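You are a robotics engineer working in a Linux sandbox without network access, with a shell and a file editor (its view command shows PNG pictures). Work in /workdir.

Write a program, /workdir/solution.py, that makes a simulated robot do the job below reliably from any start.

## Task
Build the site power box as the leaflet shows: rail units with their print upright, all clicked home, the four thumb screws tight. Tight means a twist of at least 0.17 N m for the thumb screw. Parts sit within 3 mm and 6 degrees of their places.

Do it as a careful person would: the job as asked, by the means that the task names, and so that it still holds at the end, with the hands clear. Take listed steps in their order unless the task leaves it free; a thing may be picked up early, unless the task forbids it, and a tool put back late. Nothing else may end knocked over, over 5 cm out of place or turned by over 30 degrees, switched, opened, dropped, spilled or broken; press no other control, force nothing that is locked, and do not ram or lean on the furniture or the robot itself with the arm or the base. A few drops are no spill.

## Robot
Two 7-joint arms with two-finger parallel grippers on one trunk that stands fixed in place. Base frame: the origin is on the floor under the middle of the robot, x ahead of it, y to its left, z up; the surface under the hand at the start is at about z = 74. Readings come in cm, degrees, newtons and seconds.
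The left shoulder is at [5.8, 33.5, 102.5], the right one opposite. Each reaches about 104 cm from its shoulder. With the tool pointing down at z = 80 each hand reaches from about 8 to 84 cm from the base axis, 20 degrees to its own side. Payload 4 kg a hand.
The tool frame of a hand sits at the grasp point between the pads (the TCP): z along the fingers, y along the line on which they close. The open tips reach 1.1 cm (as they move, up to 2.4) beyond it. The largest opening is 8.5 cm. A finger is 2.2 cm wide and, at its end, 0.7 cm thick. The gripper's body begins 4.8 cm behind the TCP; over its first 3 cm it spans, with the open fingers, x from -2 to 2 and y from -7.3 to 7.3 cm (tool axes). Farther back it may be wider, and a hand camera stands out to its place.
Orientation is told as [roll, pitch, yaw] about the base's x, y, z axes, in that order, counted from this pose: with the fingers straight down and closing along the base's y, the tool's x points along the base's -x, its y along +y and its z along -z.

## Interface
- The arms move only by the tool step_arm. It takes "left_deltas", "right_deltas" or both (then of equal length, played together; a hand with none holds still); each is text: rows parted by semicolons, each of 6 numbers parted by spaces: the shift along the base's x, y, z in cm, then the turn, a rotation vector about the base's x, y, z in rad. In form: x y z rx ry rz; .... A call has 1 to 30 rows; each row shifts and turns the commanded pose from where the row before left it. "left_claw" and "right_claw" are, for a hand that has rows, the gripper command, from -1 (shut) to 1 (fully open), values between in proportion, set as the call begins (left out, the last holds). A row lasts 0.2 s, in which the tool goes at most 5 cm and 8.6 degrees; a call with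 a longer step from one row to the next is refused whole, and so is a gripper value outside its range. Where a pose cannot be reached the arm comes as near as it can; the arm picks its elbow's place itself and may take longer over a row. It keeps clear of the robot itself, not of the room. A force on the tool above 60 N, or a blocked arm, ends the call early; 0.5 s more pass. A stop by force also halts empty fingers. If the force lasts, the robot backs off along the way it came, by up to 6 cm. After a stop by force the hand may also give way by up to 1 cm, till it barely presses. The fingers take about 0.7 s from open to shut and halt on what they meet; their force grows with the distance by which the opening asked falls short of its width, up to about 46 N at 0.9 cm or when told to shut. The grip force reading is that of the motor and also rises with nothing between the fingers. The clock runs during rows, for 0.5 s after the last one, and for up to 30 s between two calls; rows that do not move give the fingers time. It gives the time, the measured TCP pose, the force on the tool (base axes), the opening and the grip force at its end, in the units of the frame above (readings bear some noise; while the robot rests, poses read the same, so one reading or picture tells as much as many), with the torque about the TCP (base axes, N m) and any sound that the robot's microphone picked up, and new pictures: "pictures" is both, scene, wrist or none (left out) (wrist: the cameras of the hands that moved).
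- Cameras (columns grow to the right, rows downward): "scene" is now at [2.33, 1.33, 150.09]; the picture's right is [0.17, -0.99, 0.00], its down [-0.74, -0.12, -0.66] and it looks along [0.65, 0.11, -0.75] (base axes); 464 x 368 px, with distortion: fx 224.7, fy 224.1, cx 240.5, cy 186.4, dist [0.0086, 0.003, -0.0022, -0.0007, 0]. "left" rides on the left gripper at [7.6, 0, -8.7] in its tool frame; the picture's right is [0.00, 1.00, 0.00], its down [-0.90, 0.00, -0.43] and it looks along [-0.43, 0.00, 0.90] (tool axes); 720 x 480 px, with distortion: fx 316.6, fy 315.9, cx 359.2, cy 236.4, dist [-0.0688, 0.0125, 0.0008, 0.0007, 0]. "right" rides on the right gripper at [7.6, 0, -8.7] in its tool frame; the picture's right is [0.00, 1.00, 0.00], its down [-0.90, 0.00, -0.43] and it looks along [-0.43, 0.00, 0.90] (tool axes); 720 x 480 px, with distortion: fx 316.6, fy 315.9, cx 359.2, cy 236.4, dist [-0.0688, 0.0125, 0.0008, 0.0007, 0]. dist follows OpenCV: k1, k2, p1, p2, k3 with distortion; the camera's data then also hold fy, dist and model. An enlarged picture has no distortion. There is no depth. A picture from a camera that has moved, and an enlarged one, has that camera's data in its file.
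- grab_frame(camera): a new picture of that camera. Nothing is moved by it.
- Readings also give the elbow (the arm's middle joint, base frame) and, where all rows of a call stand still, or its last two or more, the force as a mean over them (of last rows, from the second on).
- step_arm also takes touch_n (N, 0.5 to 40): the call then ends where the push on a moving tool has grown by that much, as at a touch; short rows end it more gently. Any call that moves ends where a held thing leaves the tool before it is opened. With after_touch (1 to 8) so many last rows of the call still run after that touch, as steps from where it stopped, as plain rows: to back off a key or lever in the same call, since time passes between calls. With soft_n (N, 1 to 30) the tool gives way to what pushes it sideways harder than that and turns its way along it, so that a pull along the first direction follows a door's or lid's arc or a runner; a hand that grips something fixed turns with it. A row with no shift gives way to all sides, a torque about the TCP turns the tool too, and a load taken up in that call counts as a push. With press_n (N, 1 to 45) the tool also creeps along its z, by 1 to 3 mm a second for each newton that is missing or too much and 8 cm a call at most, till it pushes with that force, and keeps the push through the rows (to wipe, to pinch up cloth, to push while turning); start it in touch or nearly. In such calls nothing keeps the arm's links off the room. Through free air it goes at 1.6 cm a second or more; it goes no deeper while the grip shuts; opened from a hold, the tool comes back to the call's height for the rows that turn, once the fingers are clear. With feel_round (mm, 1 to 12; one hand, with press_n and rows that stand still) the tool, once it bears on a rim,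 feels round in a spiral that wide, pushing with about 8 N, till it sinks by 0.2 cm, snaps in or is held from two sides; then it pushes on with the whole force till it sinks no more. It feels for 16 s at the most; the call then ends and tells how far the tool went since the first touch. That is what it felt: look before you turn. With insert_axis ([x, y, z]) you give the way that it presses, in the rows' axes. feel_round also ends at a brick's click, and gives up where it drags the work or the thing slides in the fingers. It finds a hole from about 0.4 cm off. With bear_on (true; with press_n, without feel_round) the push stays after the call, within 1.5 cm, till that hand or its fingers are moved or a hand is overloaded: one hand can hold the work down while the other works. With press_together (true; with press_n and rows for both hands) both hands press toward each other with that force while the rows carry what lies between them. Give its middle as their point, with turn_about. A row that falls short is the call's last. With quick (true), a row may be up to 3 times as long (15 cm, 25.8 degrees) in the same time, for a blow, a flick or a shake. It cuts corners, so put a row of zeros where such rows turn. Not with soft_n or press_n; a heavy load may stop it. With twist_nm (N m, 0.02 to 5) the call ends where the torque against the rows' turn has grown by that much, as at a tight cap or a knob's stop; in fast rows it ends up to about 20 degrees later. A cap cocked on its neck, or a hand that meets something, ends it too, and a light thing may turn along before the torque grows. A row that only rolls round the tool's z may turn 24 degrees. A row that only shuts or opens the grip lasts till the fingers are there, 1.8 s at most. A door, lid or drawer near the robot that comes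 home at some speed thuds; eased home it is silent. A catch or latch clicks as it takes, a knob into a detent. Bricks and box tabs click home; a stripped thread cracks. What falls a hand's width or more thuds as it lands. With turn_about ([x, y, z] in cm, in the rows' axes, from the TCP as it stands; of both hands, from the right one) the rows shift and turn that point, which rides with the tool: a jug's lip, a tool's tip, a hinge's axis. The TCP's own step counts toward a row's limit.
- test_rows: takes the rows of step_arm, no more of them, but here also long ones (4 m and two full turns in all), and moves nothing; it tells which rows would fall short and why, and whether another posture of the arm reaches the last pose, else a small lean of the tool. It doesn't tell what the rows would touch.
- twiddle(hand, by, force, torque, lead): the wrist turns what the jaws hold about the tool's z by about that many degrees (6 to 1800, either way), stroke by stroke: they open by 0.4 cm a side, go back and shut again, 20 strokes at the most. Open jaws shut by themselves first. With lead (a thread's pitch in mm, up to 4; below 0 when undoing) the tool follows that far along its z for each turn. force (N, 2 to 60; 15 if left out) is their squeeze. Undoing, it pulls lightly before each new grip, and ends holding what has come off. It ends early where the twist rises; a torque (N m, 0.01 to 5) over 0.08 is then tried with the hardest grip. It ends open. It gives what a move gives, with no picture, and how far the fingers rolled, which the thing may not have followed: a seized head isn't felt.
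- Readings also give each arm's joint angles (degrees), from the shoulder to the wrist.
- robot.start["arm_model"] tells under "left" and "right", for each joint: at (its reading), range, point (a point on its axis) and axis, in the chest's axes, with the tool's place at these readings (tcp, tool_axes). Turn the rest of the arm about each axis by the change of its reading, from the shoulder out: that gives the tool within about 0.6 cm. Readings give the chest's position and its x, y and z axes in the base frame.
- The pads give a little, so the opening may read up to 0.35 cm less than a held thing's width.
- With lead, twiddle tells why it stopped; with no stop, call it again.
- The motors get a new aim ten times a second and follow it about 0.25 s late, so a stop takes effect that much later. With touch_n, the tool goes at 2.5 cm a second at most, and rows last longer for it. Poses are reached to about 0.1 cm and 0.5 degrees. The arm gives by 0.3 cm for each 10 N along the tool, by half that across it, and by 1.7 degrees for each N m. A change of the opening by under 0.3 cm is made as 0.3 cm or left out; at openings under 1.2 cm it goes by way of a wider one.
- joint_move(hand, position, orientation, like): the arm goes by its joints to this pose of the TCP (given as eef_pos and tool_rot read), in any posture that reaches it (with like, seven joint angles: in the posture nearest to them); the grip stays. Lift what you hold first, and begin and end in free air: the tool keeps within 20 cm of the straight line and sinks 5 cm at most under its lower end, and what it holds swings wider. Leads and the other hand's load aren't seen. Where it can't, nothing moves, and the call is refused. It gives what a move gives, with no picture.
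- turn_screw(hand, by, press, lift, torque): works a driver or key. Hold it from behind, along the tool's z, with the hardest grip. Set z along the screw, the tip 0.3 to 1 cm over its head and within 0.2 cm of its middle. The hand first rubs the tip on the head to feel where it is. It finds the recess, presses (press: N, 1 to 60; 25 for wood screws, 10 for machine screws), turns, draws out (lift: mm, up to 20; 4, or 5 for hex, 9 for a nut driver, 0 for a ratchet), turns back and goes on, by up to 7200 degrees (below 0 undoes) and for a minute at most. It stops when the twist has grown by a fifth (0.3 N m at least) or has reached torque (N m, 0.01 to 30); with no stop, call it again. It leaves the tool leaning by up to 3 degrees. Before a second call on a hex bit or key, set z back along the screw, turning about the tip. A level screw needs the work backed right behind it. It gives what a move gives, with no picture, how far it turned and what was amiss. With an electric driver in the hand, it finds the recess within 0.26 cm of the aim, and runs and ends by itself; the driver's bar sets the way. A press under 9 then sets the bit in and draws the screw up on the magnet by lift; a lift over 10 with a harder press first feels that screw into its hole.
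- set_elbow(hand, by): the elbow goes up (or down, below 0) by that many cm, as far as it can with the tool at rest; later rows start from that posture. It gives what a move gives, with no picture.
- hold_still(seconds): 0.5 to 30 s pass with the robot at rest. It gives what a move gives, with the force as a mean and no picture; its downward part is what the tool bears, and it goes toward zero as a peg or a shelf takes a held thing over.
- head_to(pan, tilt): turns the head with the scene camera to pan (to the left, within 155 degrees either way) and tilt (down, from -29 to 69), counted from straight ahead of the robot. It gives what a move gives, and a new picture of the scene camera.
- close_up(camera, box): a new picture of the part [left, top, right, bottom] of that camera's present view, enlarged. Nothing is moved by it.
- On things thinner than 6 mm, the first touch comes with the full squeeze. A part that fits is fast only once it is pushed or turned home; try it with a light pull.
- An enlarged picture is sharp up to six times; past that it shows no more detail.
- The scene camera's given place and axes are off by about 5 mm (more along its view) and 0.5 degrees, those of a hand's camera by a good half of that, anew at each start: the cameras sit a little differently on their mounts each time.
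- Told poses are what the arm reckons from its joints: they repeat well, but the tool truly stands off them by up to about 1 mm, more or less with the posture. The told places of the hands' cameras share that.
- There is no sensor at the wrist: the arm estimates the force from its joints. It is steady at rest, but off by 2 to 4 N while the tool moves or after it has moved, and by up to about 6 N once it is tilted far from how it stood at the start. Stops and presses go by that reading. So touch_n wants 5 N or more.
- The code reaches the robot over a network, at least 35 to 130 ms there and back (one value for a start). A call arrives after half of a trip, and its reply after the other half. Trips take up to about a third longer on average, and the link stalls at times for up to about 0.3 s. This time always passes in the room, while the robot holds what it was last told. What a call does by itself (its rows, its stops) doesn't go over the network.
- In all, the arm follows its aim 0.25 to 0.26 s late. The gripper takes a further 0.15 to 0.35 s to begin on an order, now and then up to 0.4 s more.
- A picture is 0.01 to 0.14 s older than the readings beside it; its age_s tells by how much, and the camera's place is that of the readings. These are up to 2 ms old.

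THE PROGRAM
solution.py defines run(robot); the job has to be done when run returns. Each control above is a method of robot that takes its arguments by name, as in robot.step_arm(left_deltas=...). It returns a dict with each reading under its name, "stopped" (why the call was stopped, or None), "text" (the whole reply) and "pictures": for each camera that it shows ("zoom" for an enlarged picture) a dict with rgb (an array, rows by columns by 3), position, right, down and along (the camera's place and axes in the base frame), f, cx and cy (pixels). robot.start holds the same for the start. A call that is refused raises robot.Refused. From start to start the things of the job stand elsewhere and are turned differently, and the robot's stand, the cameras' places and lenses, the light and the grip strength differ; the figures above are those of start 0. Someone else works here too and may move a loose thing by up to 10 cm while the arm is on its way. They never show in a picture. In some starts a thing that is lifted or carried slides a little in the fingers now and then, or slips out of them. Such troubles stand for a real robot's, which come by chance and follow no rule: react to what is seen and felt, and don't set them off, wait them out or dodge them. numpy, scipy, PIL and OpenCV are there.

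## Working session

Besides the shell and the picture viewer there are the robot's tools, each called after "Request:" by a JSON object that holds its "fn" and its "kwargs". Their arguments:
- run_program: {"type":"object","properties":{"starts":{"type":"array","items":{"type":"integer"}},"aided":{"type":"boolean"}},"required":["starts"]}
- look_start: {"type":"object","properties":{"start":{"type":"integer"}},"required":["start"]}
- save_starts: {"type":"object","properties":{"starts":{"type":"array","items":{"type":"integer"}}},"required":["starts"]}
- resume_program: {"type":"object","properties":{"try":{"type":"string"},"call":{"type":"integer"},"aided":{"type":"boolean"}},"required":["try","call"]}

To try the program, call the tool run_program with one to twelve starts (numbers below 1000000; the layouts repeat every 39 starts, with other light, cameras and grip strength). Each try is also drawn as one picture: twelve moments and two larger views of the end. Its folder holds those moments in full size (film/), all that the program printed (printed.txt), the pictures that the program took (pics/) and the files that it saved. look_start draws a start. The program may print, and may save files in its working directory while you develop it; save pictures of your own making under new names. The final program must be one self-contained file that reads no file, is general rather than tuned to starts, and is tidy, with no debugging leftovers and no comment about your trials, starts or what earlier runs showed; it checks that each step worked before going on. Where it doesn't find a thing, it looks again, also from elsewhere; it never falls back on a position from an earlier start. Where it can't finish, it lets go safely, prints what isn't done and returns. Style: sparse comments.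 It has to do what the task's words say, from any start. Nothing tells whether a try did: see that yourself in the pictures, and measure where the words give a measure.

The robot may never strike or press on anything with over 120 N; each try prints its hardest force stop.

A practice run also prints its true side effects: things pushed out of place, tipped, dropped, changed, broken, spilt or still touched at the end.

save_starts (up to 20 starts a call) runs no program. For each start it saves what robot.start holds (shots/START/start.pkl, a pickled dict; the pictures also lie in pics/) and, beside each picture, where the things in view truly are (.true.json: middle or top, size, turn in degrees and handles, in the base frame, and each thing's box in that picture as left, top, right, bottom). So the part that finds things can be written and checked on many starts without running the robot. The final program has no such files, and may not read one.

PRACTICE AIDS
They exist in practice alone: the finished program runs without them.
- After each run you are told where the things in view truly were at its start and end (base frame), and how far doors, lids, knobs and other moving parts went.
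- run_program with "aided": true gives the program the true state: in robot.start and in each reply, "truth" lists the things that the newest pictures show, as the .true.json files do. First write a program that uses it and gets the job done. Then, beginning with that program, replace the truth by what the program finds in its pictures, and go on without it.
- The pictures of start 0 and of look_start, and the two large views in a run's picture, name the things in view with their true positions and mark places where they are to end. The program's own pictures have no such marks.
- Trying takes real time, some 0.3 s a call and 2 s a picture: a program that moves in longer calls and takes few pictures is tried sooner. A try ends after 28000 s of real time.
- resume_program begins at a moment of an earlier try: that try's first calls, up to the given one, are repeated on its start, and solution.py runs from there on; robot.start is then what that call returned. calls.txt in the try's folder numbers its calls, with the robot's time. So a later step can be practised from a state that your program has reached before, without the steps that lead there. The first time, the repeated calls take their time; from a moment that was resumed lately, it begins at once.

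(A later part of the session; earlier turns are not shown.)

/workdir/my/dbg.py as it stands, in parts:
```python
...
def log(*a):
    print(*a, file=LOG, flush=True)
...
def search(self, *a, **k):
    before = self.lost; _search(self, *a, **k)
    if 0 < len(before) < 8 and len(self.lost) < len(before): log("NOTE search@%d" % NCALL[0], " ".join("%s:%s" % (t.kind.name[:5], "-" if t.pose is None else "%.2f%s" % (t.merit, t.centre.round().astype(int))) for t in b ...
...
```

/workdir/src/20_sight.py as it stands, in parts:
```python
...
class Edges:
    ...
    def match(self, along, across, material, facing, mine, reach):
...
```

Request:
{"fn": "run_program", "kwargs": {"starts": [160,84,173,72,77,78,59,66], "aided": true}}

```text
start 160: the program ran to its end; ended at 1697 s after 776 calls; force stops 0; side effects: none; picture: runs/026_start160/film.png
truly, at the start (base frame, cm): power box case middle [65.0, 15.0, 76.7], turned -90.0 degrees; copper busbar middle [45.0, 15.0, 75.4], turned -90.0 degrees; cable gland middle [82.0, 12.8, 75.7], turned -11.0 degrees; power box cover middle [67.1, 54.4, 76.2], turned -101.0 degrees; main switch middle [70.5, -9.8, 75.8], turned 29.0 degrees; earth leakage trip middle [84.8, -14.4, 75.8], turned 2.0 degrees; surge arrester middle [71.8, -22.1, 74.9], turned 102.0 degrees; supply lamp middle [69.7, -32.0, 74.9], turned 19.0 degrees; circuit breaker middle [42.6, -10.5, 74.9], turned 2.0 degrees; circuit breaker middle [79.6, -2.0, 74.9], turned 172.0 degrees; circuit breaker middle [47.1, -0.1, 74.9], turned 73.0 degrees; neutral block middle [49.0, -15.3, 74.9], turned 168.0 degrees; earth block middle [56.6, -25.5, 74.9], turned 73.0 degrees; yellow site outlet middle [59.1, -13.7, 76.6], turned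 -125.0 degrees; blue site outlet middle [44.5, -36.9, 76.6], turned 89.0 degrees; blue site outlet middle [46.9, -26.6, 76.6], turned -21.0 degrees
truly, at the end (base frame, cm): power box case middle [65.1, 15.1, 76.7], turned -90.0 degrees; copper busbar middle [64.3, 15.1, 76.0], turned 90.0 degrees; cable gland middle [65.1, 29.4, 77.7], turned -90.0 degrees; power box cover middle [65.1, 15.0, 81.0], turned -90.0 degrees; main switch middle [69.3, 24.8, 78.0], turned -90.0 degrees; earth leakage trip middle [69.3, 20.8, 78.0], turned -90.0 degrees; surge arrester middle [69.3, 17.7, 77.6], turned -90.0 degrees; supply lamp middle [69.3, 15.5, 77.6], turned -90.0 degrees; circuit breaker middle [69.3, 11.1, 78.0], turned -90.0 degrees; circuit breaker middle [69.3, 8.9, 78.0], turned -90.0 degrees; circuit breaker middle [69.3, 13.3, 78.0], turned -90.0 degrees; neutral block middle [69.3, 6.7, 77.6], turned -90.0 degrees; earth block middle [69.3, 4.5, 77.6], turned -90.0 degrees; yellow site outlet middle [59.7, 22.7, 78.5], turned -90.0 degrees; blue site outlet middle [59.7, 15.1, 78.5], turned -90.0 degrees; blue site outlet middle [59.7, 7.5, 78.5], turned -90.0 degrees
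Stopped, as no way to take the thumb screw.
Not done: thumb screw not tight, window not fitted
calls 773 cpu 276 real 2534
calls 776 cpu 277 real 2540

start 84: the program ran to its end; ended at 1985 s after 916 calls; force stops 0; side effects: none; picture: runs/026_start84/film.png
truly, at the start (base frame, cm): power box case middle [64.4, -2.7, 76.7], turned -89.0 degrees; copper busbar middle [44.2, 4.1, 75.4], turned -113.0 degrees; cable gland middle [48.9, 20.2, 75.7], turned 165.0 degrees; power box cover middle [68.3, 33.2, 76.2], turned -104.0 degrees; main switch middle [60.7, -49.3, 75.8], turned -18.0 degrees; earth leakage trip middle [62.9, -31.6, 75.8], turned -178.0 degrees; surge arrester middle [71.2, -44.5, 74.9], turned -4.0 degrees; supply lamp middle [84.8, -42.4, 74.9], turned -67.0 degrees; circuit breaker middle [60.0, -21.4, 77.4], turned -84.0 degrees; circuit breaker middle [55.3, -25.2, 77.4], turned -90.0 degrees; circuit breaker middle [75.5, -25.9, 74.9], turned -163.0 degrees; neutral block middle [46.3, -44.5, 74.9], turned -60.0 degrees; earth block middle [56.9, -41.1, 74.9], turned -98.0 degrees; yellow site outlet middle [79.8, -15.8, 76.6], turned 180.0 degrees; blue site outlet middle [47.0, -13.7, 76.6], turned -36.0 degrees; blue site outlet middle [45.0, -27.0, 77.9], turned -76.0 degrees
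truly, at the end (base frame, cm): power box case middle [64.7, -2.6, 76.7], turned -89.0 degrees; copper busbar middle [64.0, -2.5, 76.0], turned 91.0 degrees; cable gland middle [64.3, 11.8, 77.7], turned -88.0 degrees; power box cover middle [64.7, -2.6, 81.0], turned -89.0 degrees; main switch middle [68.6, 7.2, 78.0], turned -89.0 degrees; earth leakage trip middle [68.7, 3.2, 78.0], turned -89.0 degrees; surge arrester middle [68.8, 0.1, 77.6], turned -88.0 degrees; supply lamp middle [68.9, -2.1, 77.6], turned -89.0 degrees; circuit breaker middle [69.0, -6.5, 78.0], turned -88.0 degrees; circuit breaker middle [68.9, -4.3, 78.0], turned -89.0 degrees; circuit breaker middle [69.0, -8.7, 78.0], turned -89.0 degrees; neutral block middle [69.1, -10.9, 77.6], turned -88.0 degrees; earth block middle [69.1, -13.1, 77.6], turned -88.0 degrees; yellow site outlet middle [59.1, 4.9, 78.5], turned -89.0 degrees; blue site outlet middle [59.5, -10.3, 78.5], turned -89.0 degrees; blue site outlet middle [59.3, -2.7, 78.5], turned -89.0 degrees
The power box is built.
calls 913 cpu 301 real 2991
calls 916 cpu 302 real 2997

start 173: the program ran to its end; ended at 1776 s after 782 calls; force stops 0; side effects: none; picture: runs/026_start173/film.png
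truly, at the start (base frame, cm): power box case middle [65.0, 0.0, 76.7], turned -90.0 degrees; copper busbar middle [44.5, 1.5, 75.4], turned -100.0 degrees; cable gland middle [62.6, 19.0, 75.7], turned 83.0 degrees; power box cover middle [82.1, 35.7, 76.2], turned -9.0 degrees; main switch middle [71.7, -22.3, 77.4], turned -94.0 degrees; earth leakage trip middle [72.0, -28.0, 77.4], turned -90.0 degrees; surge arrester middle [66.7, -36.0, 74.9], turned -7.0 degrees; supply lamp middle [81.8, -27.5, 74.9], turned -11.0 degrees; circuit breaker middle [45.8, -51.4, 74.9], turned -65.0 degrees; circuit breaker middle [46.0, -28.0, 74.9], turned 37.0 degrees; circuit breaker middle [77.9, -42.7, 74.9], turned -134.0 degrees; neutral block middle [64.0, -51.5, 74.9], turned 18.0 degrees; earth block middle [60.8, -20.7, 74.9], turned -59.0 degrees; yellow site outlet middle [49.1, -15.0, 76.6], turned -60.0 degrees; blue site outlet middle [54.9, -46.7, 76.6], turned -96.0 degrees; blue site outlet middle [45.6, -40.0, 76.6], turned -176.0 degrees
truly, at the end (base frame, cm): power box case middle [65.1, 0.2, 76.7], turned -90.0 degrees; copper busbar middle [64.5, 0.2, 76.0], turned 90.0 degrees; cable gland middle [65.2, 14.5, 77.7], turned 90.0 degrees; power box cover middle [65.2, 0.2, 81.0], turned -90.0 degrees; main switch middle [69.3, 9.9, 78.0], turned -90.0 degrees; earth leakage trip middle [69.3, 5.9, 78.0], turned -90.0 degrees; surge arrester middle [69.3, 2.8, 77.6], turned -90.0 degrees; supply lamp middle [69.3, 0.6, 77.6], turned -90.0 degrees; circuit breaker middle [69.3, -3.8, 78.0], turned -90.0 degrees; circuit breaker middle [69.3, -6.0, 78.0], turned -90.0 degrees; circuit breaker middle [69.3, -1.6, 78.0], turned -90.0 degrees; neutral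 block middle [69.3, -8.2, 77.6], turned -90.0 degrees; earth block middle [69.3, -10.4, 77.6], turned -90.0 degrees; yellow site outlet middle [59.7, 7.8, 78.5], turned -90.0 degrees; blue site outlet middle [59.7, -7.4, 78.5], turned -90.0 degrees; blue site outlet middle [59.7, 0.2, 78.5], turned -90.0 degrees
The power box is built.
calls 779 cpu 246 real 2720
calls 782 cpu 247 real 2726

start 72: the program ran to its end; ended at 1840 s after 895 calls; force stops 0; side effects: none; picture: runs/026_start72/film.png
truly, at the start (base frame, cm): power box case middle [60.0, 10.0, 76.7], turned -90.0 degrees; copper busbar middle [51.5, 29.1, 75.4], turned 178.0 degrees; cable gland middle [39.3, 28.9, 75.7], turned -16.0 degrees; power box cover middle [73.9, 48.8, 76.2], turned -24.0 degrees; main switch middle [74.8, -5.9, 75.8], turned 1.0 degrees; earth leakage trip middle [48.1, -37.0, 75.8], turned -63.0 degrees; surge arrester middle [83.3, -18.4, 74.9], turned 63.0 degrees; supply lamp middle [72.9, -26.6, 74.9], turned 141.0 degrees; circuit breaker middle [62.4, -9.2, 74.9], turned 69.0 degrees; circuit breaker middle [39.0, 10.9, 74.9], turned 64.0 degrees; circuit breaker middle [56.8, -19.8, 74.9], turned 180.0 degrees; neutral block middle [62.4, -41.7, 74.9], turned 115.0 degrees; earth block middle [46.3, -15.6, 74.9], turned -115.0 degrees; yellow site outlet middle [37.6, -10.1, 76.6], turned -96.0 degrees; blue site outlet middle [64.6, -17.8, 76.6], turned 104.0 degrees; blue site outlet middle [46.5, -24.9, 76.6], turned -55.0 degrees
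truly, at the end (base frame, cm): power box case middle [60.1, 10.1, 76.7], turned -90.0 degrees; copper busbar middle [59.4, 10.1, 76.0], turned 90.0 degrees; cable gland middle [60.0, 24.4, 77.7], turned 90.0 degrees; power box cover middle [60.0, 10.1, 81.0], turned -90.0 degrees; main switch middle [64.3, 19.8, 78.0], turned -90.0 degrees; earth leakage trip middle [64.3, 15.8, 78.0], turned -90.0 degrees; surge arrester middle [64.3, 12.7, 77.6], turned -90.0 degrees; supply lamp middle [64.3, 10.5, 77.6], turned -90.0 degrees; circuit breaker middle [64.2, 3.9, 78.0], turned -90.0 degrees; circuit breaker middle [64.3, 8.3, 78.0], turned -90.0 degrees; circuit breaker middle [64.3, 6.1, 78.0], turned -90.0 degrees; neutral block middle [64.2, 1.7, 77.6], turned -90.0 degrees; earth block middle [64.2, -0.5, 77.6], turned -90.0 degrees; yellow site outlet middle [54.7, 17.7, 78.5], turned -90.0 degrees; blue site outlet middle [54.7, 10.1, 78.5], turned -90.0 degrees; blue site outlet middle [54.6, 2.5, 78.5], turned -90.0 degrees
Stopped, as the right arm finds no way.
Not done: thumb screw not tight, window not fitted
calls 877 cpu 323 real 2541
calls 880 cpu 323 real 2548

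start 77: the program ran to its end; ended at 2413 s after 1086 calls; force stops 0; side effects: power screw1 on the floor; picture: runs/026_start77/film.png
truly, at the start (base frame, cm): power box case middle [70.0, -5.0, 76.7], turned -90.0 degrees; copper busbar middle [46.7, -4.5, 75.4], turned 94.0 degrees; cable gland middle [48.6, 33.3, 75.7], turned 5.0 degrees; power box cover middle [77.3, 29.3, 76.2], turned -95.0 degrees; main switch middle [76.5, -53.1, 75.8], turned -26.0 degrees; earth leakage trip middle [66.1, -60.1, 75.8], turned 8.0 degrees; surge arrester middle [93.5, -35.2, 74.9], turned 23.0 degrees; supply lamp middle [57.5, -28.2, 74.9], turned 171.0 degrees; circuit breaker middle [77.2, -35.4, 74.9], turned -152.0 degrees; circuit breaker middle [68.9, -25.5, 74.9], turned 149.0 degrees; circuit breaker middle [65.9, -40.7, 74.9], turned -90.0 degrees; neutral block middle [55.2, -58.0, 74.9], turned -160.0 degrees; earth block middle [45.6, -53.3, 74.9], turned 178.0 degrees; yellow site outlet middle [49.1, -21.0, 76.6], turned 95.0 degrees; blue site outlet middle [48.9, -32.0, 76.6], turned 83.0 degrees; blue site outlet middle [52.0, -43.6, 76.6], turned 23.0 degrees
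truly, at the end (base frame, cm): power box case middle [70.1, -5.0, 76.7], turned -90.0 degrees; copper busbar middle [69.4, -5.0, 76.0], turned -90.0 degrees; cable gland middle [70.1, 9.3, 77.7], turned 90.0 degrees; power box cover middle [70.1, -5.1, 81.0], turned -90.0 degrees; main switch middle [74.3, 4.6, 78.0], turned -90.0 degrees; earth leakage trip middle [74.3, 0.6, 78.0], turned -90.0 degrees; surge arrester middle [74.3, -2.5, 77.6], turned -90.0 degrees; supply lamp middle [74.3, -4.7, 77.6], turned -90.0 degrees; circuit breaker middle [74.2, -11.3, 78.0], turned -91.0 degrees; circuit breaker middle [74.3, -6.9, 78.0], turned -90.0 degrees; circuit breaker middle [74.3, -9.1, 78.0], turned -90.0 degrees; neutral block middle [74.2, -13.5, 77.6], turned -90.0 degrees; earth block middle [74.2, -15.7, 77.6], turned -90.0 degrees; yellow site outlet middle [64.7, 2.6, 78.5], turned -91.0 degrees; blue site outlet middle [64.7, -5.0, 78.5], turned -90.0 degrees; blue site outlet middle [64.6, -12.6, 78.5], turned -90.0 degrees
Stopped, as the thumb screw is not to be seen.
Not done: thumb screw not tight, window not fitted
calls 1083 cpu 493 real 3311
calls 1086 cpu 494 real 3317

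start 78: the program ran to its end; ended at 715 s after 358 calls; force stops 0; side effects: power main on the floor; power screw2 on the floor; picture: runs/026_start78/film.png
truly, at the start (base frame, cm): power box case middle [70.0, 15.0, 76.7], turned -90.0 degrees; copper busbar middle [52.7, 13.6, 75.4], turned 83.0 degrees; cable gland middle [52.0, 28.7, 75.7], turned 169.0 degrees; power box cover middle [86.4, 46.7, 76.2], turned -172.0 degrees; main switch middle [74.4, -8.2, 75.8], turned -46.0 degrees; earth leakage trip middle [83.4, 14.8, 75.8], turned 1.0 degrees; surge arrester middle [58.8, -15.2, 74.9], turned -180.0 degrees; supply lamp middle [86.9, -31.3, 74.9], turned -43.0 degrees; circuit breaker middle [66.1, -14.2, 74.9], turned 6.0 degrees; circuit breaker middle [48.6, -26.8, 74.9], turned -5.0 degrees; circuit breaker middle [88.4, -20.3, 74.9], turned -143.0 degrees; neutral block middle [62.3, -23.8, 77.0], turned -72.0 degrees; earth block middle [73.4, -28.8, 74.9], turned 176.0 degrees; yellow site outlet middle [59.1, -4.9, 77.9], turned -75.0 degrees; blue site outlet middle [50.2, -11.9, 76.6], turned 9.0 degrees; blue site outlet middle [56.5, -35.8, 76.6], turned 2.0 degrees
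truly, at the end (base frame, cm): power box case middle [70.0, 15.0, 76.7], turned -90.0 degrees; copper busbar middle [69.3, 15.0, 76.0], turned -90.0 degrees; cable gland middle [70.0, 29.3, 77.7], turned 90.0 degrees; power box cover middle [86.4, 46.7, 76.2], turned -172.0 degrees; main switch middle [55.5, 10.5, 1.8], turned 101.0 degrees; earth leakage trip middle [83.4, 14.8, 75.8], turned 1.0 degrees; surge arrester middle [58.8, -15.2, 74.9], turned -180.0 degrees; supply lamp middle [86.9, -31.3, 74.9], turned -43.0 degrees; circuit breaker middle [66.1, -14.2, 74.9], turned 6.0 degrees; circuit breaker middle [48.6, -26.8, 74.9], turned -5.0 degrees; circuit breaker middle [88.4, -20.3, 74.9], turned -143.0 degrees; neutral block middle [62.3, -23.8, 77.0], turned -72.0 degrees; earth block middle [73.4, -28.8, 74.9], turned 176.0 degrees; yellow site outlet middle [59.1, -4.9, 77.9], turned -75.0 degrees; blue site outlet middle [50.2, -11.9, 76.6], turned 9.0 degrees; blue site outlet middle [56.5, -35.8, 76.6], turned 2.0 degrees
Stopped, as the main switch is not to be seen.
Not done: main switch not fitted, earth leakage trip not fitted, surge arrester not fitted, supply lamp not fitted, circuit breaker not fitted, circuit breaker not fitted, circuit breaker not fitted, neutral block not fitted, earth block not fitted, yellow outlet not fitted, blue outlet not fitted, blue outlet not fitted, cover not fitted, thumb screw not tight, thumb screw not tight, thumb screw not tight, thumb screw not tight, window not fitted
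calls 355 cpu 148 real 974
calls 358 cpu 148 real 981

start 59: the program ran to its end; ended at 2307 s after 1128 calls; force stops 0; side effects: power screw1 on the floor; picture: runs/026_start59/film.png
truly, at the start (base frame, cm): power box case middle [65.7, 11.1, 76.7], turned -88.0 degrees; copper busbar middle [40.9, -14.5, 75.4], turned -91.0 degrees; cable gland middle [48.9, 35.0, 75.7], turned -4.0 degrees; power box cover middle [72.1, 47.7, 76.2], turned 91.0 degrees; main switch middle [64.0, -10.9, 75.8], turned 141.0 degrees; earth leakage trip middle [75.6, -10.8, 75.8], turned -75.0 degrees; surge arrester middle [52.3, -42.0, 74.9], turned -134.0 degrees; supply lamp middle [77.3, -35.5, 74.9], turned 161.0 degrees; circuit breaker middle [79.1, -28.1, 74.9], turned -122.0 degrees; circuit breaker middle [42.2, -30.3, 74.9], turned 145.0 degrees; circuit breaker middle [80.7, 3.4, 74.9], turned 172.0 degrees; neutral block middle [64.4, -34.3, 74.9], turned -95.0 degrees; earth block middle [65.0, -22.8, 74.9], turned -28.0 degrees; yellow site outlet middle [46.8, -10.6, 77.9], turned -102.0 degrees; blue site outlet middle [48.6, -19.7, 76.6], turned 155.0 degrees; blue site outlet middle [51.1, -29.5, 76.6], turned 59.0 degrees
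truly, at the end (base frame, cm): power box case middle [65.7, 11.1, 76.7], turned -88.0 degrees; copper busbar middle [65.0, 11.1, 76.0], turned 92.0 degrees; cable gland middle [65.2, 25.4, 77.7], turned -88.0 degrees; power box cover middle [65.7, 11.0, 81.0], turned -88.0 degrees; main switch middle [69.6, 20.9, 78.0], turned -88.0 degrees; earth leakage trip middle [69.7, 16.9, 78.0], turned -88.0 degrees; surge arrester middle [69.8, 13.8, 77.6], turned -88.0 degrees; supply lamp middle [69.9, 11.6, 77.6], turned -88.0 degrees; circuit breaker middle [69.9, 9.4, 78.0], turned -88.0 degrees; circuit breaker middle [70.0, 7.2, 78.0], turned -88.0 degrees; circuit breaker middle [70.1, 5.0, 78.0], turned -88.0 degrees; neutral block middle [70.2, 2.8, 77.6], turned -88.0 degrees; earth block middle [70.2, 0.6, 77.6], turned -88.0 degrees; yellow site outlet middle [60.1, 18.5, 78.5], turned -88.0 degrees; blue site outlet middle [60.3, 10.9, 78.5], turned -88.0 degrees; blue site outlet middle [60.5, 3.3, 78.5], turned -88.0 degrees
Stopped, as the thumb screw is not to be seen.
Not done: thumb screw not tight, window not fitted
calls 1125 cpu 385 real 3227
calls 1128 cpu 386 real 3233

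start 66: the program ran to its end; ended at 1580 s after 714 calls; force stops 0; side effects: none; picture: runs/026_start66/film.png
truly, at the start (base frame, cm): power box case middle [57.9, 7.7, 76.7], turned 171.0 degrees; copper busbar middle [34.1, -0.3, 75.4], turned 111.0 degrees; cable gland middle [33.4, 26.9, 75.7], turned 7.0 degrees; power box cover middle [63.8, 39.9, 76.2], turned -49.0 degrees; main switch middle [66.5, -15.5, 75.8], turned -3.0 degrees; earth leakage trip middle [52.4, -48.4, 75.8], turned 110.0 degrees; surge arrester middle [60.7, -37.9, 74.9], turned 74.0 degrees; supply lamp middle [73.8, -41.6, 74.9], turned 112.0 degrees; circuit breaker middle [56.4, -10.7, 77.4], turned -81.0 degrees; circuit breaker middle [59.0, -27.4, 74.9], turned 4.0 degrees; circuit breaker middle [39.0, -54.3, 74.9], turned -136.0 degrees; neutral block middle [39.6, -25.8, 74.9], turned 43.0 degrees; earth block middle [52.4, -18.4, 74.9], turned -96.0 degrees; yellow site outlet middle [70.6, -31.3, 76.6], turned 14.0 degrees; blue site outlet middle [67.4, -52.4, 76.6], turned -83.0 degrees; blue site outlet middle [34.4, -39.4, 77.9], turned -93.0 degrees
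truly, at the end (base frame, cm): power box case middle [58.1, 7.8, 76.7], turned 171.0 degrees; copper busbar middle [58.2, 8.5, 76.0], turned 171.0 degrees; cable gland middle [72.3, 5.4, 77.7], turned 171.0 degrees; power box cover middle [58.1, 7.8, 81.0], turned 171.0 degrees; main switch middle [67.0, 2.1, 78.0], turned 171.0 degrees; earth leakage trip middle [63.0, 2.7, 78.0], turned 171.0 degrees; surge arrester middle [60.0, 3.2, 77.6], turned 170.0 degrees; supply lamp middle [57.8, 3.6, 77.6], turned 171.0 degrees; circuit breaker middle [55.6, 4.0, 78.0], turned 171.0 degrees; circuit breaker middle [51.3, 4.7, 78.0], turned 171.0 degrees; circuit breaker middle [53.5, 4.3, 78.0], turned 171.0 degrees; neutral block middle [49.1, 5.0, 77.6], turned 171.0 degrees; earth block middle [47.0, 5.4, 77.6], turned 171.0 degrees; yellow site outlet middle [66.5, 11.9, 78.5], turned 171.0 degrees; blue site outlet middle [51.5, 14.4, 78.5], turned 171.0 degrees; blue site outlet middle [59.0, 13.1, 78.5], turned 171.0 degrees
The power box is built.
calls 711 cpu 202 real 2472
calls 714 cpu 202 real 2478
```

```bash
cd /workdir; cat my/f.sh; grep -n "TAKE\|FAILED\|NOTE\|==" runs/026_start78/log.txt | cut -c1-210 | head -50
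```

```text
f () 
{ 
    awk -v a=$2 -v b=$3 '/^#/{split($1,x,"#"); n=x[2]+0} n>=a&&n<=b' runs/$1/log.txt | cut -c1-${4:-230}
}
19:== cable gland at call 26 cpu 63 real 260
22:TAKE cable gland left cost 0.9 w3.4 tilt 0/0 [51.98 28.82 74.  ] t0 h169  -> seat
36:== busbar at call 39 cpu 65 real 309
39:TAKE busbar left cost 2.2 w0.7 tilt 0/0 [52.7  13.68 74.  ] t0 h83  -> seat
53:== main switch at call 52 cpu 67 real 342
57:TAKE main switch right cost 9.6 w4.4 tilt 0/0 [72.16 -5.68 75.8 ] t90 h70  -> [ 72.86 -36.54  75.8 ] t90 h10
63:NOTE lost@60 main  0.97
64:FAILED the fingers did not close on the main switch
65:== main switch at call 60 cpu 73 real 364
67:NOTE search@62 main :0.87[ 83 -11  76]
70:TAKE main switch right cost 10.4 w4.4 tilt 15/15 [81.02 -8.44 75.8 ] t90 h72  -> [ 69.23 -36.5   75.8 ] t90 h12
82:== main switch at call 74 cpu 76 real 391
85:TAKE main switch right cost 8.7 w4.5 tilt 60/30 [ 69.36 -36.36  75.8 ] t90 h12  -> [54.4 26.7 74. ] t0 h-90
91:FAILED the right arm was interrupted: stopped in row 25 (right hand): the held thing left the tool; the commanded pose is now the measured one
92:NOTE lost@81 main  0.90
94:== main switch at call 82 cpu 78 real 412
96:NOTE search@84 main :0.85[55 33 76]
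100:TAKE main switch left cost 7.9 w4.5 tilt 30/60 [55.26 29.91 75.8 ] t90 h-148  -> [54.4 26.7 74. ] t0 h90
112:== main switch at call 97 cpu 81 real 449
115:TAKE main switch left cost 1.8 w4.5 tilt 0/0 [54.36 26.58 74.  ] t0 h90  -> seat
121:FAILED the left arm was interrupted: stopped in row 11 (left hand): the held thing left the tool; the commanded pose is now the measured one
122:NOTE lost@104 main  0.93
124:== main switch at call 105 cpu 83 real 466
128:NOTE hunt@111 main  0.04/0.09 - 5s
155:NOTE hunt@157 main  0.00/-0.00 - 4s
156:FAILED the main switch is not to be seen
157:== main switch at call 157 cpu 99 real 569
184:NOTE hunt@203 main  0.00/0.00 - 3s
185:FAILED the main switch is not to be seen
186:== main switch at call 203 cpu 109 real 657
229:NOTE hunt@255 main  0.00/0.00 - 4s
230:FAILED the main switch is not to be seen
231:== main switch at call 255 cpu 123 real 768
258:NOTE hunt@301 main  0.00/0.00 - 3s
259:FAILED the main switch is not to be seen
260:== main switch at call 301 cpu 133 real 855
302:NOTE hunt@353 main  0.00/0.00 - 4s
303:FAILED the main switch is not to be seen
```

View /workdir/runs/026_start78/film.png

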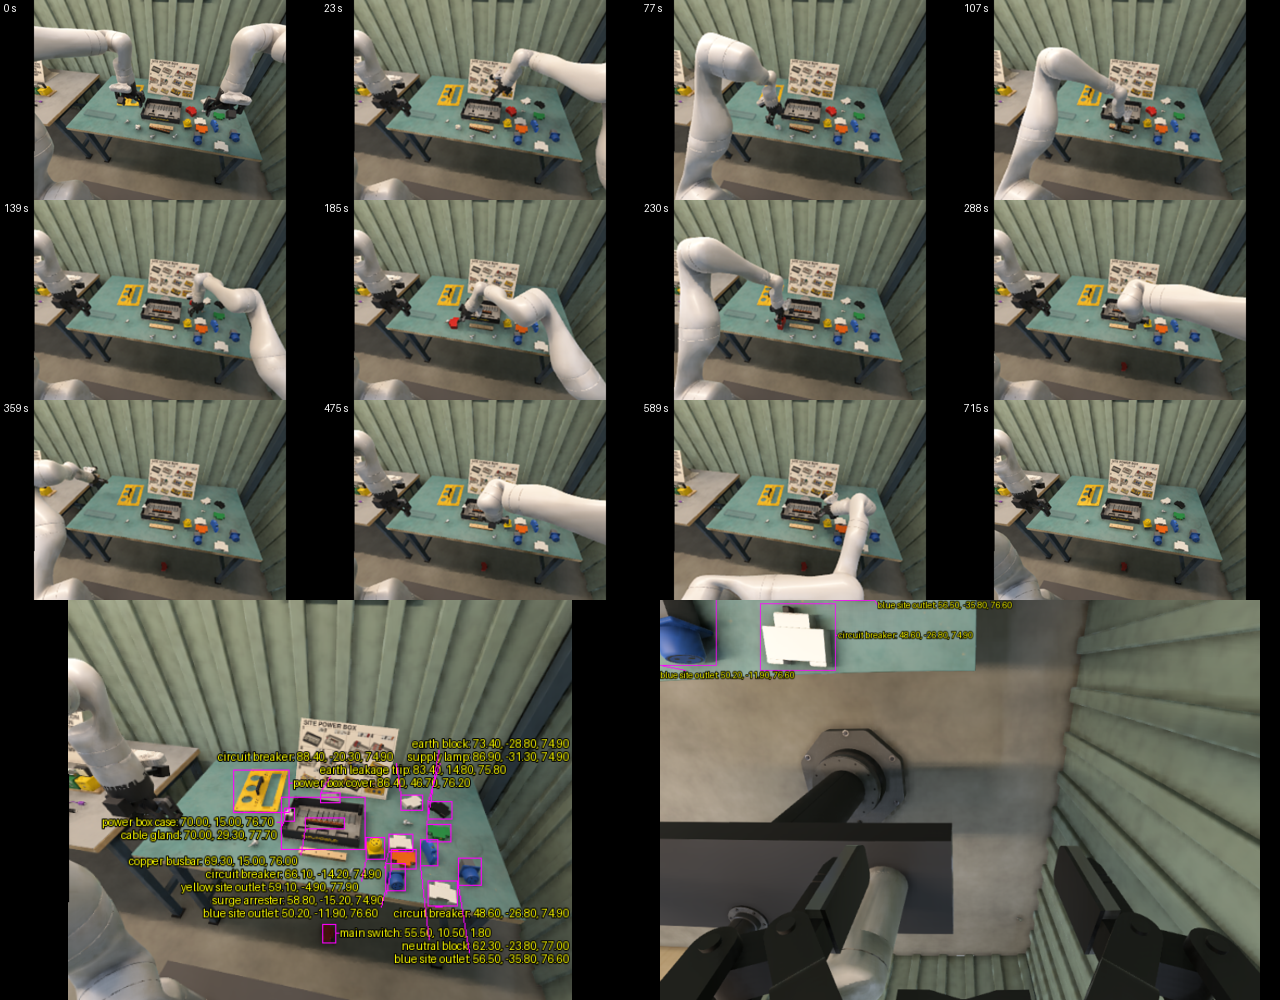

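```bash
cd /workdir; . my/f.sh; f 026_start78 74 112 215
```

```text
#74 167s step_ Rdeltas=2 | [ 64.71 -37.55  79.03] t16 F[-1. -1. -2.] g5.52  
== main switch at call 74 cpu 76 real 391
#75 171s step_ Rdeltas=16 Rclaw=1.0 | [ 66.94 -45.86  82.86] t60 F[-1.  0. -0.] g8.52  
  look v076 odd [] neutra 0.93 d0.18o e[-0.   0.1  0. ]; earth  0.91 d0.13o e[0.  0.1 0. ]; blue o 0.75 d0.17 e[-0.1  0.1  0. ]; main s 0.90 d0.12o e[0. 0. 0.]
TAKE main switch right cost 8.7 w4.5 tilt 60/30 [ 69.36 -36.36  75.8 ] t90 h12  -> [54.4 26.7 74. ] t0 h-90
#77 173s step_ Rdeltas=2 Rclaw=0.31 | [ 67.68 -43.22  81.59] t60 F[-1. -2. -2.] g5.64  
#78 176s step_ Rdeltas=3 touch_n=12 | [ 67.63 -43.26  76.37] t60 F[-1. -2.  1.] g5.64  
#79 178s step_ Rdeltas=1 Rclaw=-1.0 | [ 67.63 -43.3   76.36] t60 F[-0. -2.  0.] g4.47  
#80 179s step_ Rdeltas=2 | [ 67.6  -43.26  77.91] t60 F[-1. -2. -4.] g4.47  
#81 185s step_ Rdeltas=25 | [54.46 26.09 83.11] t30 F[-2.  0. -1.] g1.05 STOP  25 : the held thing left the tool; the commanded pose is now the measured one 
FAILED the right arm was interrupted: stopped in row 25 (right hand): the held thing left the tool; the commanded pose is now the measured one
NOTE lost@81 main  0.90
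#82 186s step_ Rdeltas=2 | [54.37 26.04 90.11] t30 F[-1. -1. -0.] g0.00  
== main switch at call 82 cpu 78 real 412
#83 190s step_ Rdeltas=18 Rclaw=1.0 | [ 46.74  15.97 103.72] t25 F[-1. -2. -0.] g8.52  
NOTE search@84 main :0.85[55 33 76]
#85 196s step_ Rdeltas=17 Rclaw=1.0 | [ 36.09 -47.96 104.83] t0 F[-0. -1.  0.] g8.52  
#86 199s step_ Ldeltas=14 Lclaw=1.0 | [54.54 37.93 84.69] t30 F[-2.  0. -2.] g8.52  
  look v087 odd [] case 0.95 d0.10o e[-0.   0.1  0. ]; screw  0.97 d0.58o ; thumb  0.89 d0.08o ; main s 0.82 d0.16o e[-0.1  0.2  0. ]
TAKE main switch left cost 7.9 w4.5 tilt 30/60 [55.26 29.91 75.8 ] t90 h-148  -> [54.4 26.7 74. ] t0 h90
#88 202s step_ Ldeltas=2 Lclaw=0.31 | [54.6  36.62 81.96] t30 F[-2.  1. -2.] g5.64  
#89 204s step_ Ldeltas=3 touch_n=12 | [54.55 36.65 77.41] t30 F[-1. -0. -1.] g5.64  
#90 206s step_ Ldeltas=1 Lclaw=-1.0 | [54.58 36.62 77.48] t30 F[-1.  0. -2.] g4.53  
#91 208s step_ Ldeltas=2 | [54.59 36.64 78.97] t30 F[-1. -0. -5.] g4.53  
#92 214s step_ Ldeltas=27 | [54.43 28.44 82.78] t60 F[-2. -0. -6.] g4.53  
  look v093 odd [] case 0.93 d0.09o e[ 0. -0.  0.]; screw  0.99 d0.39o ; thumb  0.85 d0.07o 
  hold 0.97 [-0.1   0.06 -0.  ] [ 0.3 -0.6 -0.3] e[-0.   0.1  0.1]
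#94 215s step_ Ldeltas=1 | [54.44 28.34 82.75] t60 F[-2.  0. -6.] g4.53  
#95 217s step_ Ldeltas=2 touch_n=10 | [54.42 28.29 80.87] t60 F[-3. -0. -2.] g4.53  
#96 219s step_ Ldeltas=1 Lclaw=0.31 | [54.42 28.29 80.87] t60 F[-2. -0. -4.] g5.64  
#97 220s step_ Ldeltas=2 | [54.43 28.35 83.26] t60 F[-2.  0. -6.] g5.64  
== main switch at call 97 cpu 81 real 449
#98 223s step_ Ldeltas=10 Lclaw=1.0 | [54.33 26.61 88.86] t0 F[-1. -1. -2.] g8.52  
  look v099 odd [] thumb  0.90 d0.11o ; thumb  0.89 d0.19o ; main s 0.93 d0.07o e[-0. -0.  0.]
TAKE main switch left cost 1.8 w4.5 tilt 0/0 [54.36 26.58 74.  ] t0 h90  -> seat
#100 225s step_ Ldeltas=2 Lclaw=0.31 | [54.35 26.43 84.79] t0 F[-2.  1. -1.] g5.64  
#101 228s step_ Ldeltas=2 touch_n=12 | [54.37 26.59 80.76] t0 F[-0. -0. -0.] g5.64  
#102 229s step_ Ldeltas=1 Lclaw=-1.0 | [54.36 26.54 80.75] t0 F[-1. -0. -1.] g4.47  
#103 230s step_ Ldeltas=2 | [54.39 26.55 82.28] t0 F[-1.  0. -3.] g4.47  
#104 233s step_ Ldeltas=26 | [61.98 25.79 88.18] t0 F[-2.  1. -0.] g2.28 STOP  11 : the held thing left the tool; the commanded pose is now the measured one 
FAILED the left arm was interrupted: stopped in row 11 (left hand): the held thing left the tool; the commanded pose is now the measured one
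NOTE lost@104 main  0.93
#105 234s step_ Ldeltas=2 | [61.93 25.77 95.2 ] t0 F[-0. -0. -1.] g0.00  heard: thud, thud, thud
== main switch at call 105 cpu 83 real 466
#106 236s step_ Ldeltas=4 Lclaw=1.0 | [ 57.54  26.76 106.7 ] t0 F[-1. -0. -2.] g8.49  
#108 239s step_ Ldeltas=8 Lclaw=1.0 | [50.26 42.83 91.61] t45 F[-2.  0. -2.] g8.49  
#110 244s step_ Ldeltas=17 Lclaw=1.0 | [46.27 12.67 91.6 ] t45 F[-1. -1. -0.] g8.49  
NOTE hunt@111 main  0.04/0.09 - 5s
#112 252s step_ Ldeltas=9 Lclaw=1.0 | [44.5  25.8  97.78] t25 F[ 0. -0. -0.] g8.49  
```

```bash
cd /workdir; for s in 77 59; do echo "-- $s"; grep -n "TAKE thumb\|FAILED\|NOTE\|== thumb" runs/026_start$s/log.txt | cut -c1-190 | head -48; done
```

```text
-- 77
535:== thumb screw at call 430 cpu 172 real 1224
538:TAKE thumb screw left cost 3.2 w2.2 tilt 45/45 [49.06 21.69 75.1 ] t90 h-115  -> seat
552:== thumb screw at call 443 cpu 178 real 1252
553:NOTE stroke left 9 0.0
614:== thumb screw at call 503 cpu 181 real 1491
617:TAKE thumb screw left cost 9.7 w2.2 tilt 15/15 [53.02 -0.72 75.1 ] t90 h-109  -> [56.02  8.16 75.1 ] t90 h-138
629:== thumb screw at call 515 cpu 184 real 1509
632:TAKE thumb screw left cost 3.3 w2.2 tilt 45/45 [55.48  7.94 75.1 ] t90 h-135  -> seat
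646:== thumb screw at call 528 cpu 187 real 1537
647:NOTE stroke right 13 15.0
761:== thumb screw at call 641 cpu 190 real 1970
764:TAKE thumb screw right cost 11.3 w2.2 tilt 30/60 [ 89.49 -14.49  75.1 ] t90 h170  -> seat
778:== thumb screw at call 654 cpu 196 real 2006
779:NOTE stroke right 9 0.0
840:== thumb screw at call 714 cpu 198 real 2256
844:NOTE DRAG thumb screw left t30 [85.32 -1.2  75.1 ] t90 h48 -> [83.81 -3.79 75.1 ] t90 h48
849:NOTE lost@721 thumb 0.92
850:== thumb screw at call 721 cpu 217 real 2304
852:NOTE search@723 thumb:0.67[86 -1 75]
874:FAILED the thumb screw could not be made out
875:== thumb screw at call 744 cpu 279 real 2465
885:NOTE DRAG thumb screw left t30 [85.52 -2.16 75.1 ] t90 h56 -> [88.13 -0.67 75.1 ] t90 h56
890:NOTE lost@757 thumb 0.72
891:== thumb screw at call 757 cpu 312 real 2553
896:NOTE back@761 thumb 0.81
900:TAKE thumb screw right cost 10.4 w2.2 tilt 38/38 [87.3  -1.42 75.1 ] t90 h43  -> [50.68 -8.75 75.1 ] t90 h-77
912:== thumb screw at call 774 cpu 324 real 2614
915:TAKE thumb screw right cost 5.0 w2.2 tilt 45/45 [50.58 -9.35 75.1 ] t90 h-75  -> seat
921:FAILED the right arm was interrupted: stopped in row 5 (right hand): the held thing left the tool; the commanded pose is now the measured one
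922:NOTE lost@781 thumb 0.62
924:== thumb screw at call 782 cpu 325 real 2627
928:NOTE hunt@788 thumb 0.00/0.00 - 5s
952:NOTE hunt@832 thumb 0.48/0.33 [60.3  9.7 83.7] z[-1.  -0.2 -0. ]A  4s
954:NOTE lost@834 thumb 0.30
960:NOTE hunt@841 thumb 0.00/-0.49 - 4s
961:NOTE search@841 thumb:0.52[54 60 75]
966:NOTE lost@845 thumb 0.04
971:NOTE hunt@851 thumb 0.00/0.00 - 3s
1005:NOTE hunt@902 thumb 0.32/0.32 - 5s
1006:FAILED the thumb screw is not to be seen
1007:== thumb screw at call 902 cpu 400 real 2910
1031:NOTE hunt@946 thumb 0.42/0.30 - 5s
1032:FAILED the thumb screw is not to be seen
1033:== thumb screw at call 946 cpu 422 real 3002
1060:NOTE hunt@992 thumb 0.44/0.33 - 5s
1061:FAILED the thumb screw is not to be seen
1062:== thumb screw at call 992 cpu 447 real 3106
1086:NOTE hunt@1036 thumb 0.41/0.31 - 4s
-- 59
546:== thumb screw at call 442 cpu 197 real 1272
550:TAKE thumb screw right cost 3.2 w2.2 tilt 45/45 [ 54.75 -10.14  75.1 ] t90 h-67  -> seat
564:== thumb screw at call 456 cpu 203 real 1300
565:NOTE stroke left 9 0.0
627:== thumb screw at call 517 cpu 206 real 1449
631:TAKE thumb screw right cost 3.6 w2.2 tilt 30/60 [52.4  21.39 75.1 ] t90 h-154  -> seat
645:== thumb screw at call 531 cpu 214 real 1485
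646:NOTE stroke right 13 15.0
759:== thumb screw at call 643 cpu 217 real 1874
762:TAKE thumb screw right cost 4.5 w2.2 tilt 30/60 [47.78  6.08 75.1 ] t90 h130  -> seat
767:FAILED the right arm was interrupted: stopped in row 2 (right hand): the held thing left the tool; the commanded pose is now the measured one
768:NOTE lost@649 thumb 0.80
770:== thumb screw at call 650 cpu 220 real 1889
772:NOTE search@652 thumb:0.86[46  7 75]
775:TAKE thumb screw right cost 4.5 w2.2 tilt 30/60 [47.58  5.97 75.1 ] t90 h128  -> seat
789:== thumb screw at call 665 cpu 225 real 1926
790:NOTE stroke right 9 0.0
851:== thumb screw at call 725 cpu 227 real 2175
854:TAKE thumb screw right cost 7.8 w2.2 tilt 15/15 [46.42 -1.64 75.1 ] t90 h-30  -> [45.84 -1.3  75.1 ] t90 h-88
866:== thumb screw at call 737 cpu 229 real 2197
869:TAKE thumb screw right cost 3.3 w2.2 tilt 45/45 [45.84 -1.63 75.1 ] t90 h-88  -> seat
975:FAILED the thumb screw does not go into its place
984:NOTE lost@827 thumb 0.91
985:== thumb screw at call 827 cpu 233 real 2580
987:NOTE search@829 thumb:0.76[48  8 75]
991:TAKE thumb screw left cost 5.1 w3.8 tilt 0/0 [48.22  5.58 75.1 ] t90 h88  -> [45.93  8.9  75.1 ] t90 h91
1003:== thumb screw at call 842 cpu 247 real 2624
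1008:TAKE thumb screw left cost 7.2 w2.2 tilt 0/0 [47.02  8.98 75.1 ] t90 h93  -> [45.93  8.9  75.1 ] t90 h91
1013:FAILED the left arm was interrupted: stopped in row 2 (left hand): the held thing left the tool; the commanded pose is now the measured one
1014:NOTE lost@850 thumb 0.90
1016:== thumb screw at call 851 cpu 251 real 2641
1018:NOTE search@853 thumb:0.68[47 11 75]
1021:TAKE thumb screw left cost 5.8 w2.2 tilt 0/0 [46.85  9.02 75.1 ] t90 h95  -> [46.03  8.9  75.1 ] t90 h94
1033:== thumb screw at call 865 cpu 257 real 2666
1036:TAKE thumb screw left cost 3.4 w2.2 tilt 30/60 [46.26  8.78 75.1 ] t90 h94  -> seat
1042:FAILED the left arm was interrupted: stopped in row 10 (left hand): the held thing left the tool; the commanded pose is now the measured one
1043:NOTE lost@872 thumb 0.96
1045:== thumb screw at call 873 cpu 258 real 2679
1049:NOTE hunt@879 thumb 0.00/0.00 - 5s
1082:NOTE hunt@929 thumb 0.33/0.05 - 6s
1083:FAILED the thumb screw is not to be seen
1084:== thumb screw at call 929 cpu 291 real 2805
1114:NOTE hunt@977 thumb 0.23/0.24 - 6s
1115:FAILED the thumb screw is not to be seen
1116:== thumb screw at call 977 cpu 314 real 2904
1152:NOTE hunt@1027 thumb 0.20/0.28 - 6s
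1153:FAILED the thumb screw is not to be seen
1154:== thumb screw at call 1027 cpu 337 real 3010
```

```bash
cd /workdir; cat > my/drops.py <<'E'
import glob,re,sys,collections
tot=collections.Counter(); dr=collections.Counter()
for r in sorted(glob.glob('/workdir/runs/0*_start*')):
    if int(r.split('/')[-1][:3]) not in map(int,sys.argv[1].split(',')): continue
    L=open(r+'/log.txt').read().split('\n'); n=0; out=[]; cur=None
    for i,l in enumerate(L):
        if l.startswith('TAKE'): cur=l; n+=1; kind=l.split()[1]; tot[kind]+=1; t0=None
        m=re.match(r'#(\d+) (\d+)s',l)
        if m and cur and t0 is None and 'claw=-1.0' in l: t0=int(m[2]); continue
        if m and 'held thing left' in l and cur and t0:
            dr[kind]+=1; out.append('%s#%s +%ds %s %s %s'%(kind[:5],m[1],int(m[2])-t0,re.search(r'w[\d.]+ tilt \S+',cur)[0],re.search(r'\| (\[.*?\])',l)[1],'THUD'*('thud' in ' '.join(L[i:i+5])))); cur=None
    print(r.split('/')[-1],n,' | '.join(out))
print({k:(dr[k],tot[k]) for k in tot})
E
python my/drops.py 18,23,26; . my/f.sh; f 026_start59 737 760 200;  f 026_start59 865 873 200
```

```text
018_start40 27 earth#152 +7s w4.5 tilt 45/45 [ 69.46 -16.56  83.77]  | circu#228 +1s w4.5 tilt 45/45 [ 80.07 -32.36  78.33] 
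018_start44 38 
018_start47 49 circu#531 +5s w4.5 tilt 30/60 [ 57.52 -11.66  82.7 ]  | circu#594 +3s w4.5 tilt 0/0 [57.01  3.57 89.19] 
018_start48 39 
018_start50 40 surge#154 +3s w4.5 tilt 0/0 [ 70.38 -25.29  86.6 ]  | circu#203 +6s w4.5 tilt 45/45 [ 64.38 -25.92  85.37]  | circu#212 +5s w4.5 tilt 45/45 [ 61.42 -29.23  82.97]  | circu#271 +10s w4.5 tilt 45/45 [ 60.63 -28.95  81.57]  | cover#503 +4s w1.3 tilt 0/0 [60.32  4.68 90.2 ] 
018_start52 4 
018_start53 3 
018_start55 39 
023_start56 30 neutr#336 +5s w4.5 tilt 0/0 [ 63.13 -30.88  78.41] 
023_start57 33 
023_start58 31 
023_start60 0 
023_start61 37 
023_start62 31 
023_start63 37 
023_start64 8 
026_start160 37 
026_start173 37 neutr#245 +2s w4.5 tilt 45/45 [ 64.03 -30.92  81.42] 
026_start59 41 thumb#649 +2s w2.2 tilt 30/60 [45.26  9.22 78.67]  | thumb#850 +1s w2.2 tilt 0/0 [46.86 12.   79.02]  | thumb#872 +4s w2.2 tilt 30/60 [56.98 17.35 87.94] 
026_start66 31 
026_start72 48 cable#33 +4s w3.4 tilt 0/0 [60.04 24.28 84.55]  | surge#146 +2s w4.4 tilt 15/15 [ 79.38 -19.9   82.45]  | circu#298 +2s w4.5 tilt 0/0 [55.25 -9.59 82.34]  | earth#368 +3s w8.0 tilt 30/60 [ 46.78 -16.28  83.88] 
026_start77 37 thumb#781 +2s w2.2 tilt 45/45 [ 55.08 -10.46  84.38] 
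026_start78 7 main#81 +7s w4.5 tilt 60/30 [54.46 26.09 83.11]  | main#104 +4s w4.5 tilt 0/0 [61.98 25.79 88.18] THUD
026_start84 41 surge#137 +6s w4.5 tilt 45/45 [ 63.78 -31.85  82.55]  | earth#299 +2s w4.5 tilt 45/45 [ 59.17 -38.14  81.88]  | thumb#697 +5s w4.0 tilt 23/23 [81.04  8.49 76.64] 
{'cable': (1, 26), 'busbar': (0, 24), 'main': (2, 59), 'earth': (3, 98), 'surge': (3, 59), 'supply': (0, 51), 'circuit': (7, 130), 'neutral': (2, 44), 'yellow': (0, 37), 'blue': (0, 77), 'cover': (1, 18), 'thumb': (5, 96), 'window': (0, 6)}
#737 1563s step_ Rdeltas=2 | [46.11 -4.69 79.68] t15 F[-2. -1. -1.] g2.72  
== thumb screw at call 737 cpu 229 real 2197
#738 1565s step_ Rdeltas=6 Rclaw=1.0 | [46.02 -7.66 83.8 ] t45 F[-0. -0.  1.] g8.52  
  look v739 odd [] case 0.89 d0.05o e[-0.1 -0.1  0. ]; screw  0.84 d0.40o ; thumb  0.50 d0.37o 
TAKE thumb screw right cost 3.3 w2.2 tilt 45/45 [45.84 -1.63 75.1 ] t90 h-88  -> seat
#740 1568s step_ Rdeltas=2 Rclaw=-0.23 | [46.   -5.96 80.65] t45 F[1. 0. 1.] g3.32  
#741 1570s step_ Rdeltas=2 touch_n=12 | [46.04 -5.96 76.63] t45 F[-0. -0.  1.] g3.32  
#742 1571s step_ Rdeltas=1 Rclaw=-1.0 | [46.05 -5.95 76.63] t45 F[-0. -1.  2.] g2.16  
#743 1572s step_ Rdeltas=2 | [46.02 -5.98 78.16] t45 F[-1. -1. -0.] g2.16  
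#744 1578s step_ Rdeltas=23 | [72.56 23.18 86.89] t45 F[-2. -1.  1.] g2.16  
  look v745 odd [] 
  hold 0.92 [0.02 0.02 0.02] [0.  1.2 0.1] 
#746 1579s step_ Rdeltas=1 | [72.46 23.26 86.87] t44 F[-2. -2.  0.] g2.16  
#747 1580s step_ Rdeltas=2 touch_n=10 | [72.52 23.24 84.63] t44 F[-1. -0.  1.] g2.16  
#748 1583s step_ Rdeltas=10 touch_n=10 | [72.57 23.3  83.87] t45 F[-2. -1.  2.] g2.16 STOP  10 : touch 
#749 1585s step_ Rdeltas=7 touch_n=10 | [72.58 23.31 83.88] t44 F[-2. -1.  2.] g2.16 STOP  7 : touch 
  proud 0.53
#750 1586s step_ Rdeltas=2 | [72.67 23.21 84.41] t44 F[-2. -0.  1.] g2.16  
#751 1588s step_ Rdeltas=9 touch_n=10 | [72.61 23.29 83.87] t44 F[-2.  1.  2.] g2.16 STOP  8 : touch 
#752 1590s step_ Rdeltas=7 touch_n=10 | [72.61 23.28 83.86] t44 F[-2.  1.  2.] g2.16 STOP  7 : touch 
  proud 0.51
#753 1591s step_ Rdeltas=2 | [72.58 23.41 84.41] t44 F[-1. -1.  0.] g2.16  
#754 1593s step_ Rdeltas=9 touch_n=10 | [72.62 23.3  83.9 ] t44 F[-2. -0.  1.] g2.16 STOP  9 : touch 
#755 1595s step_ Rdeltas=7 touch_n=10 | [72.62 23.3  83.9 ] t44 F[-2. -0.  2.] g2.16 STOP  6 : touch 
  proud 0.55
#756 1596s step_ Rdeltas=2 | [72.48 23.36 84.45] t44 F[-0. -1.  1.] g2.16  
#757 1599s step_ Rdeltas=10 touch_n=10 | [72.58 23.33 83.9 ] t44 F[-1. -1.  2.] g2.16 STOP  9 : touch 
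#758 1601s step_ Rdeltas=7 touch_n=10 | [72.57 23.33 83.89] t44 F[-1. -1.  3.] g2.16 STOP  7 : touch 
  proud 0.54
#759 1602s step_ Rdeltas=2 | [72.39 23.22 84.49] t44 F[ 1. -1.  2.] g2.16  
#760 1603s step_ Rdeltas=10 touch_n=10 | [72.5  23.29 83.91] t44 F[0. 1. 3.] g2.16 STOP  5 : touch 
#865 1790s step_ Ldeltas=2 | [45.84 11.74 80.03] t0 F[ 1. -3. -2.] g3.28  
== thumb screw at call 865 cpu 257 real 2666
#866 1792s step_ Ldeltas=6 Lclaw=1.0 | [45.72 14.22 84.55] t30 F[-0. -2. -2.] g8.52  
  look v867 odd [] screw  0.91 d0.21o ; thumb  0.96 d0.17o 
TAKE thumb screw left cost 3.4 w2.2 tilt 30/60 [46.26  8.78 75.1 ] t90 h94  -> seat
#868 1795s step_ Ldeltas=2 Lclaw=-0.23 | [45.94 12.73 80.69] t30 F[ 2. -2. -1.] g3.36  
#869 1797s step_ Ldeltas=2 touch_n=12 | [46.   12.72 76.98] t30 F[ 0. -1. -1.] g3.36  
#870 1798s step_ Ldeltas=1 Lclaw=-1.0 | [45.99 12.7  76.97] t30 F[ 0. -1. -1.] g2.20  
#871 1799s step_ Ldeltas=2 | [45.99 12.74 78.47] t30 F[ 0. -1. -1.] g2.20  
#872 1802s step_ Ldeltas=23 | [56.98 17.35 87.94] t42 F[-0. -1. -1.] g0.00 STOP  10 : the held thing left the tool; the commanded pose is now the measured one 
FAILED the left arm was interrupted: stopped in row 10 (left hand): the held thing left the tool; the commanded pose is now the measured one
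NOTE lost@872 thumb 0.96
#873 1803s step_ Ldeltas=2 | [57.   17.41 95.01] t41 F[-2. -2. -3.] g0.00  
== thumb screw at call 873 cpu 258 real 2679
```

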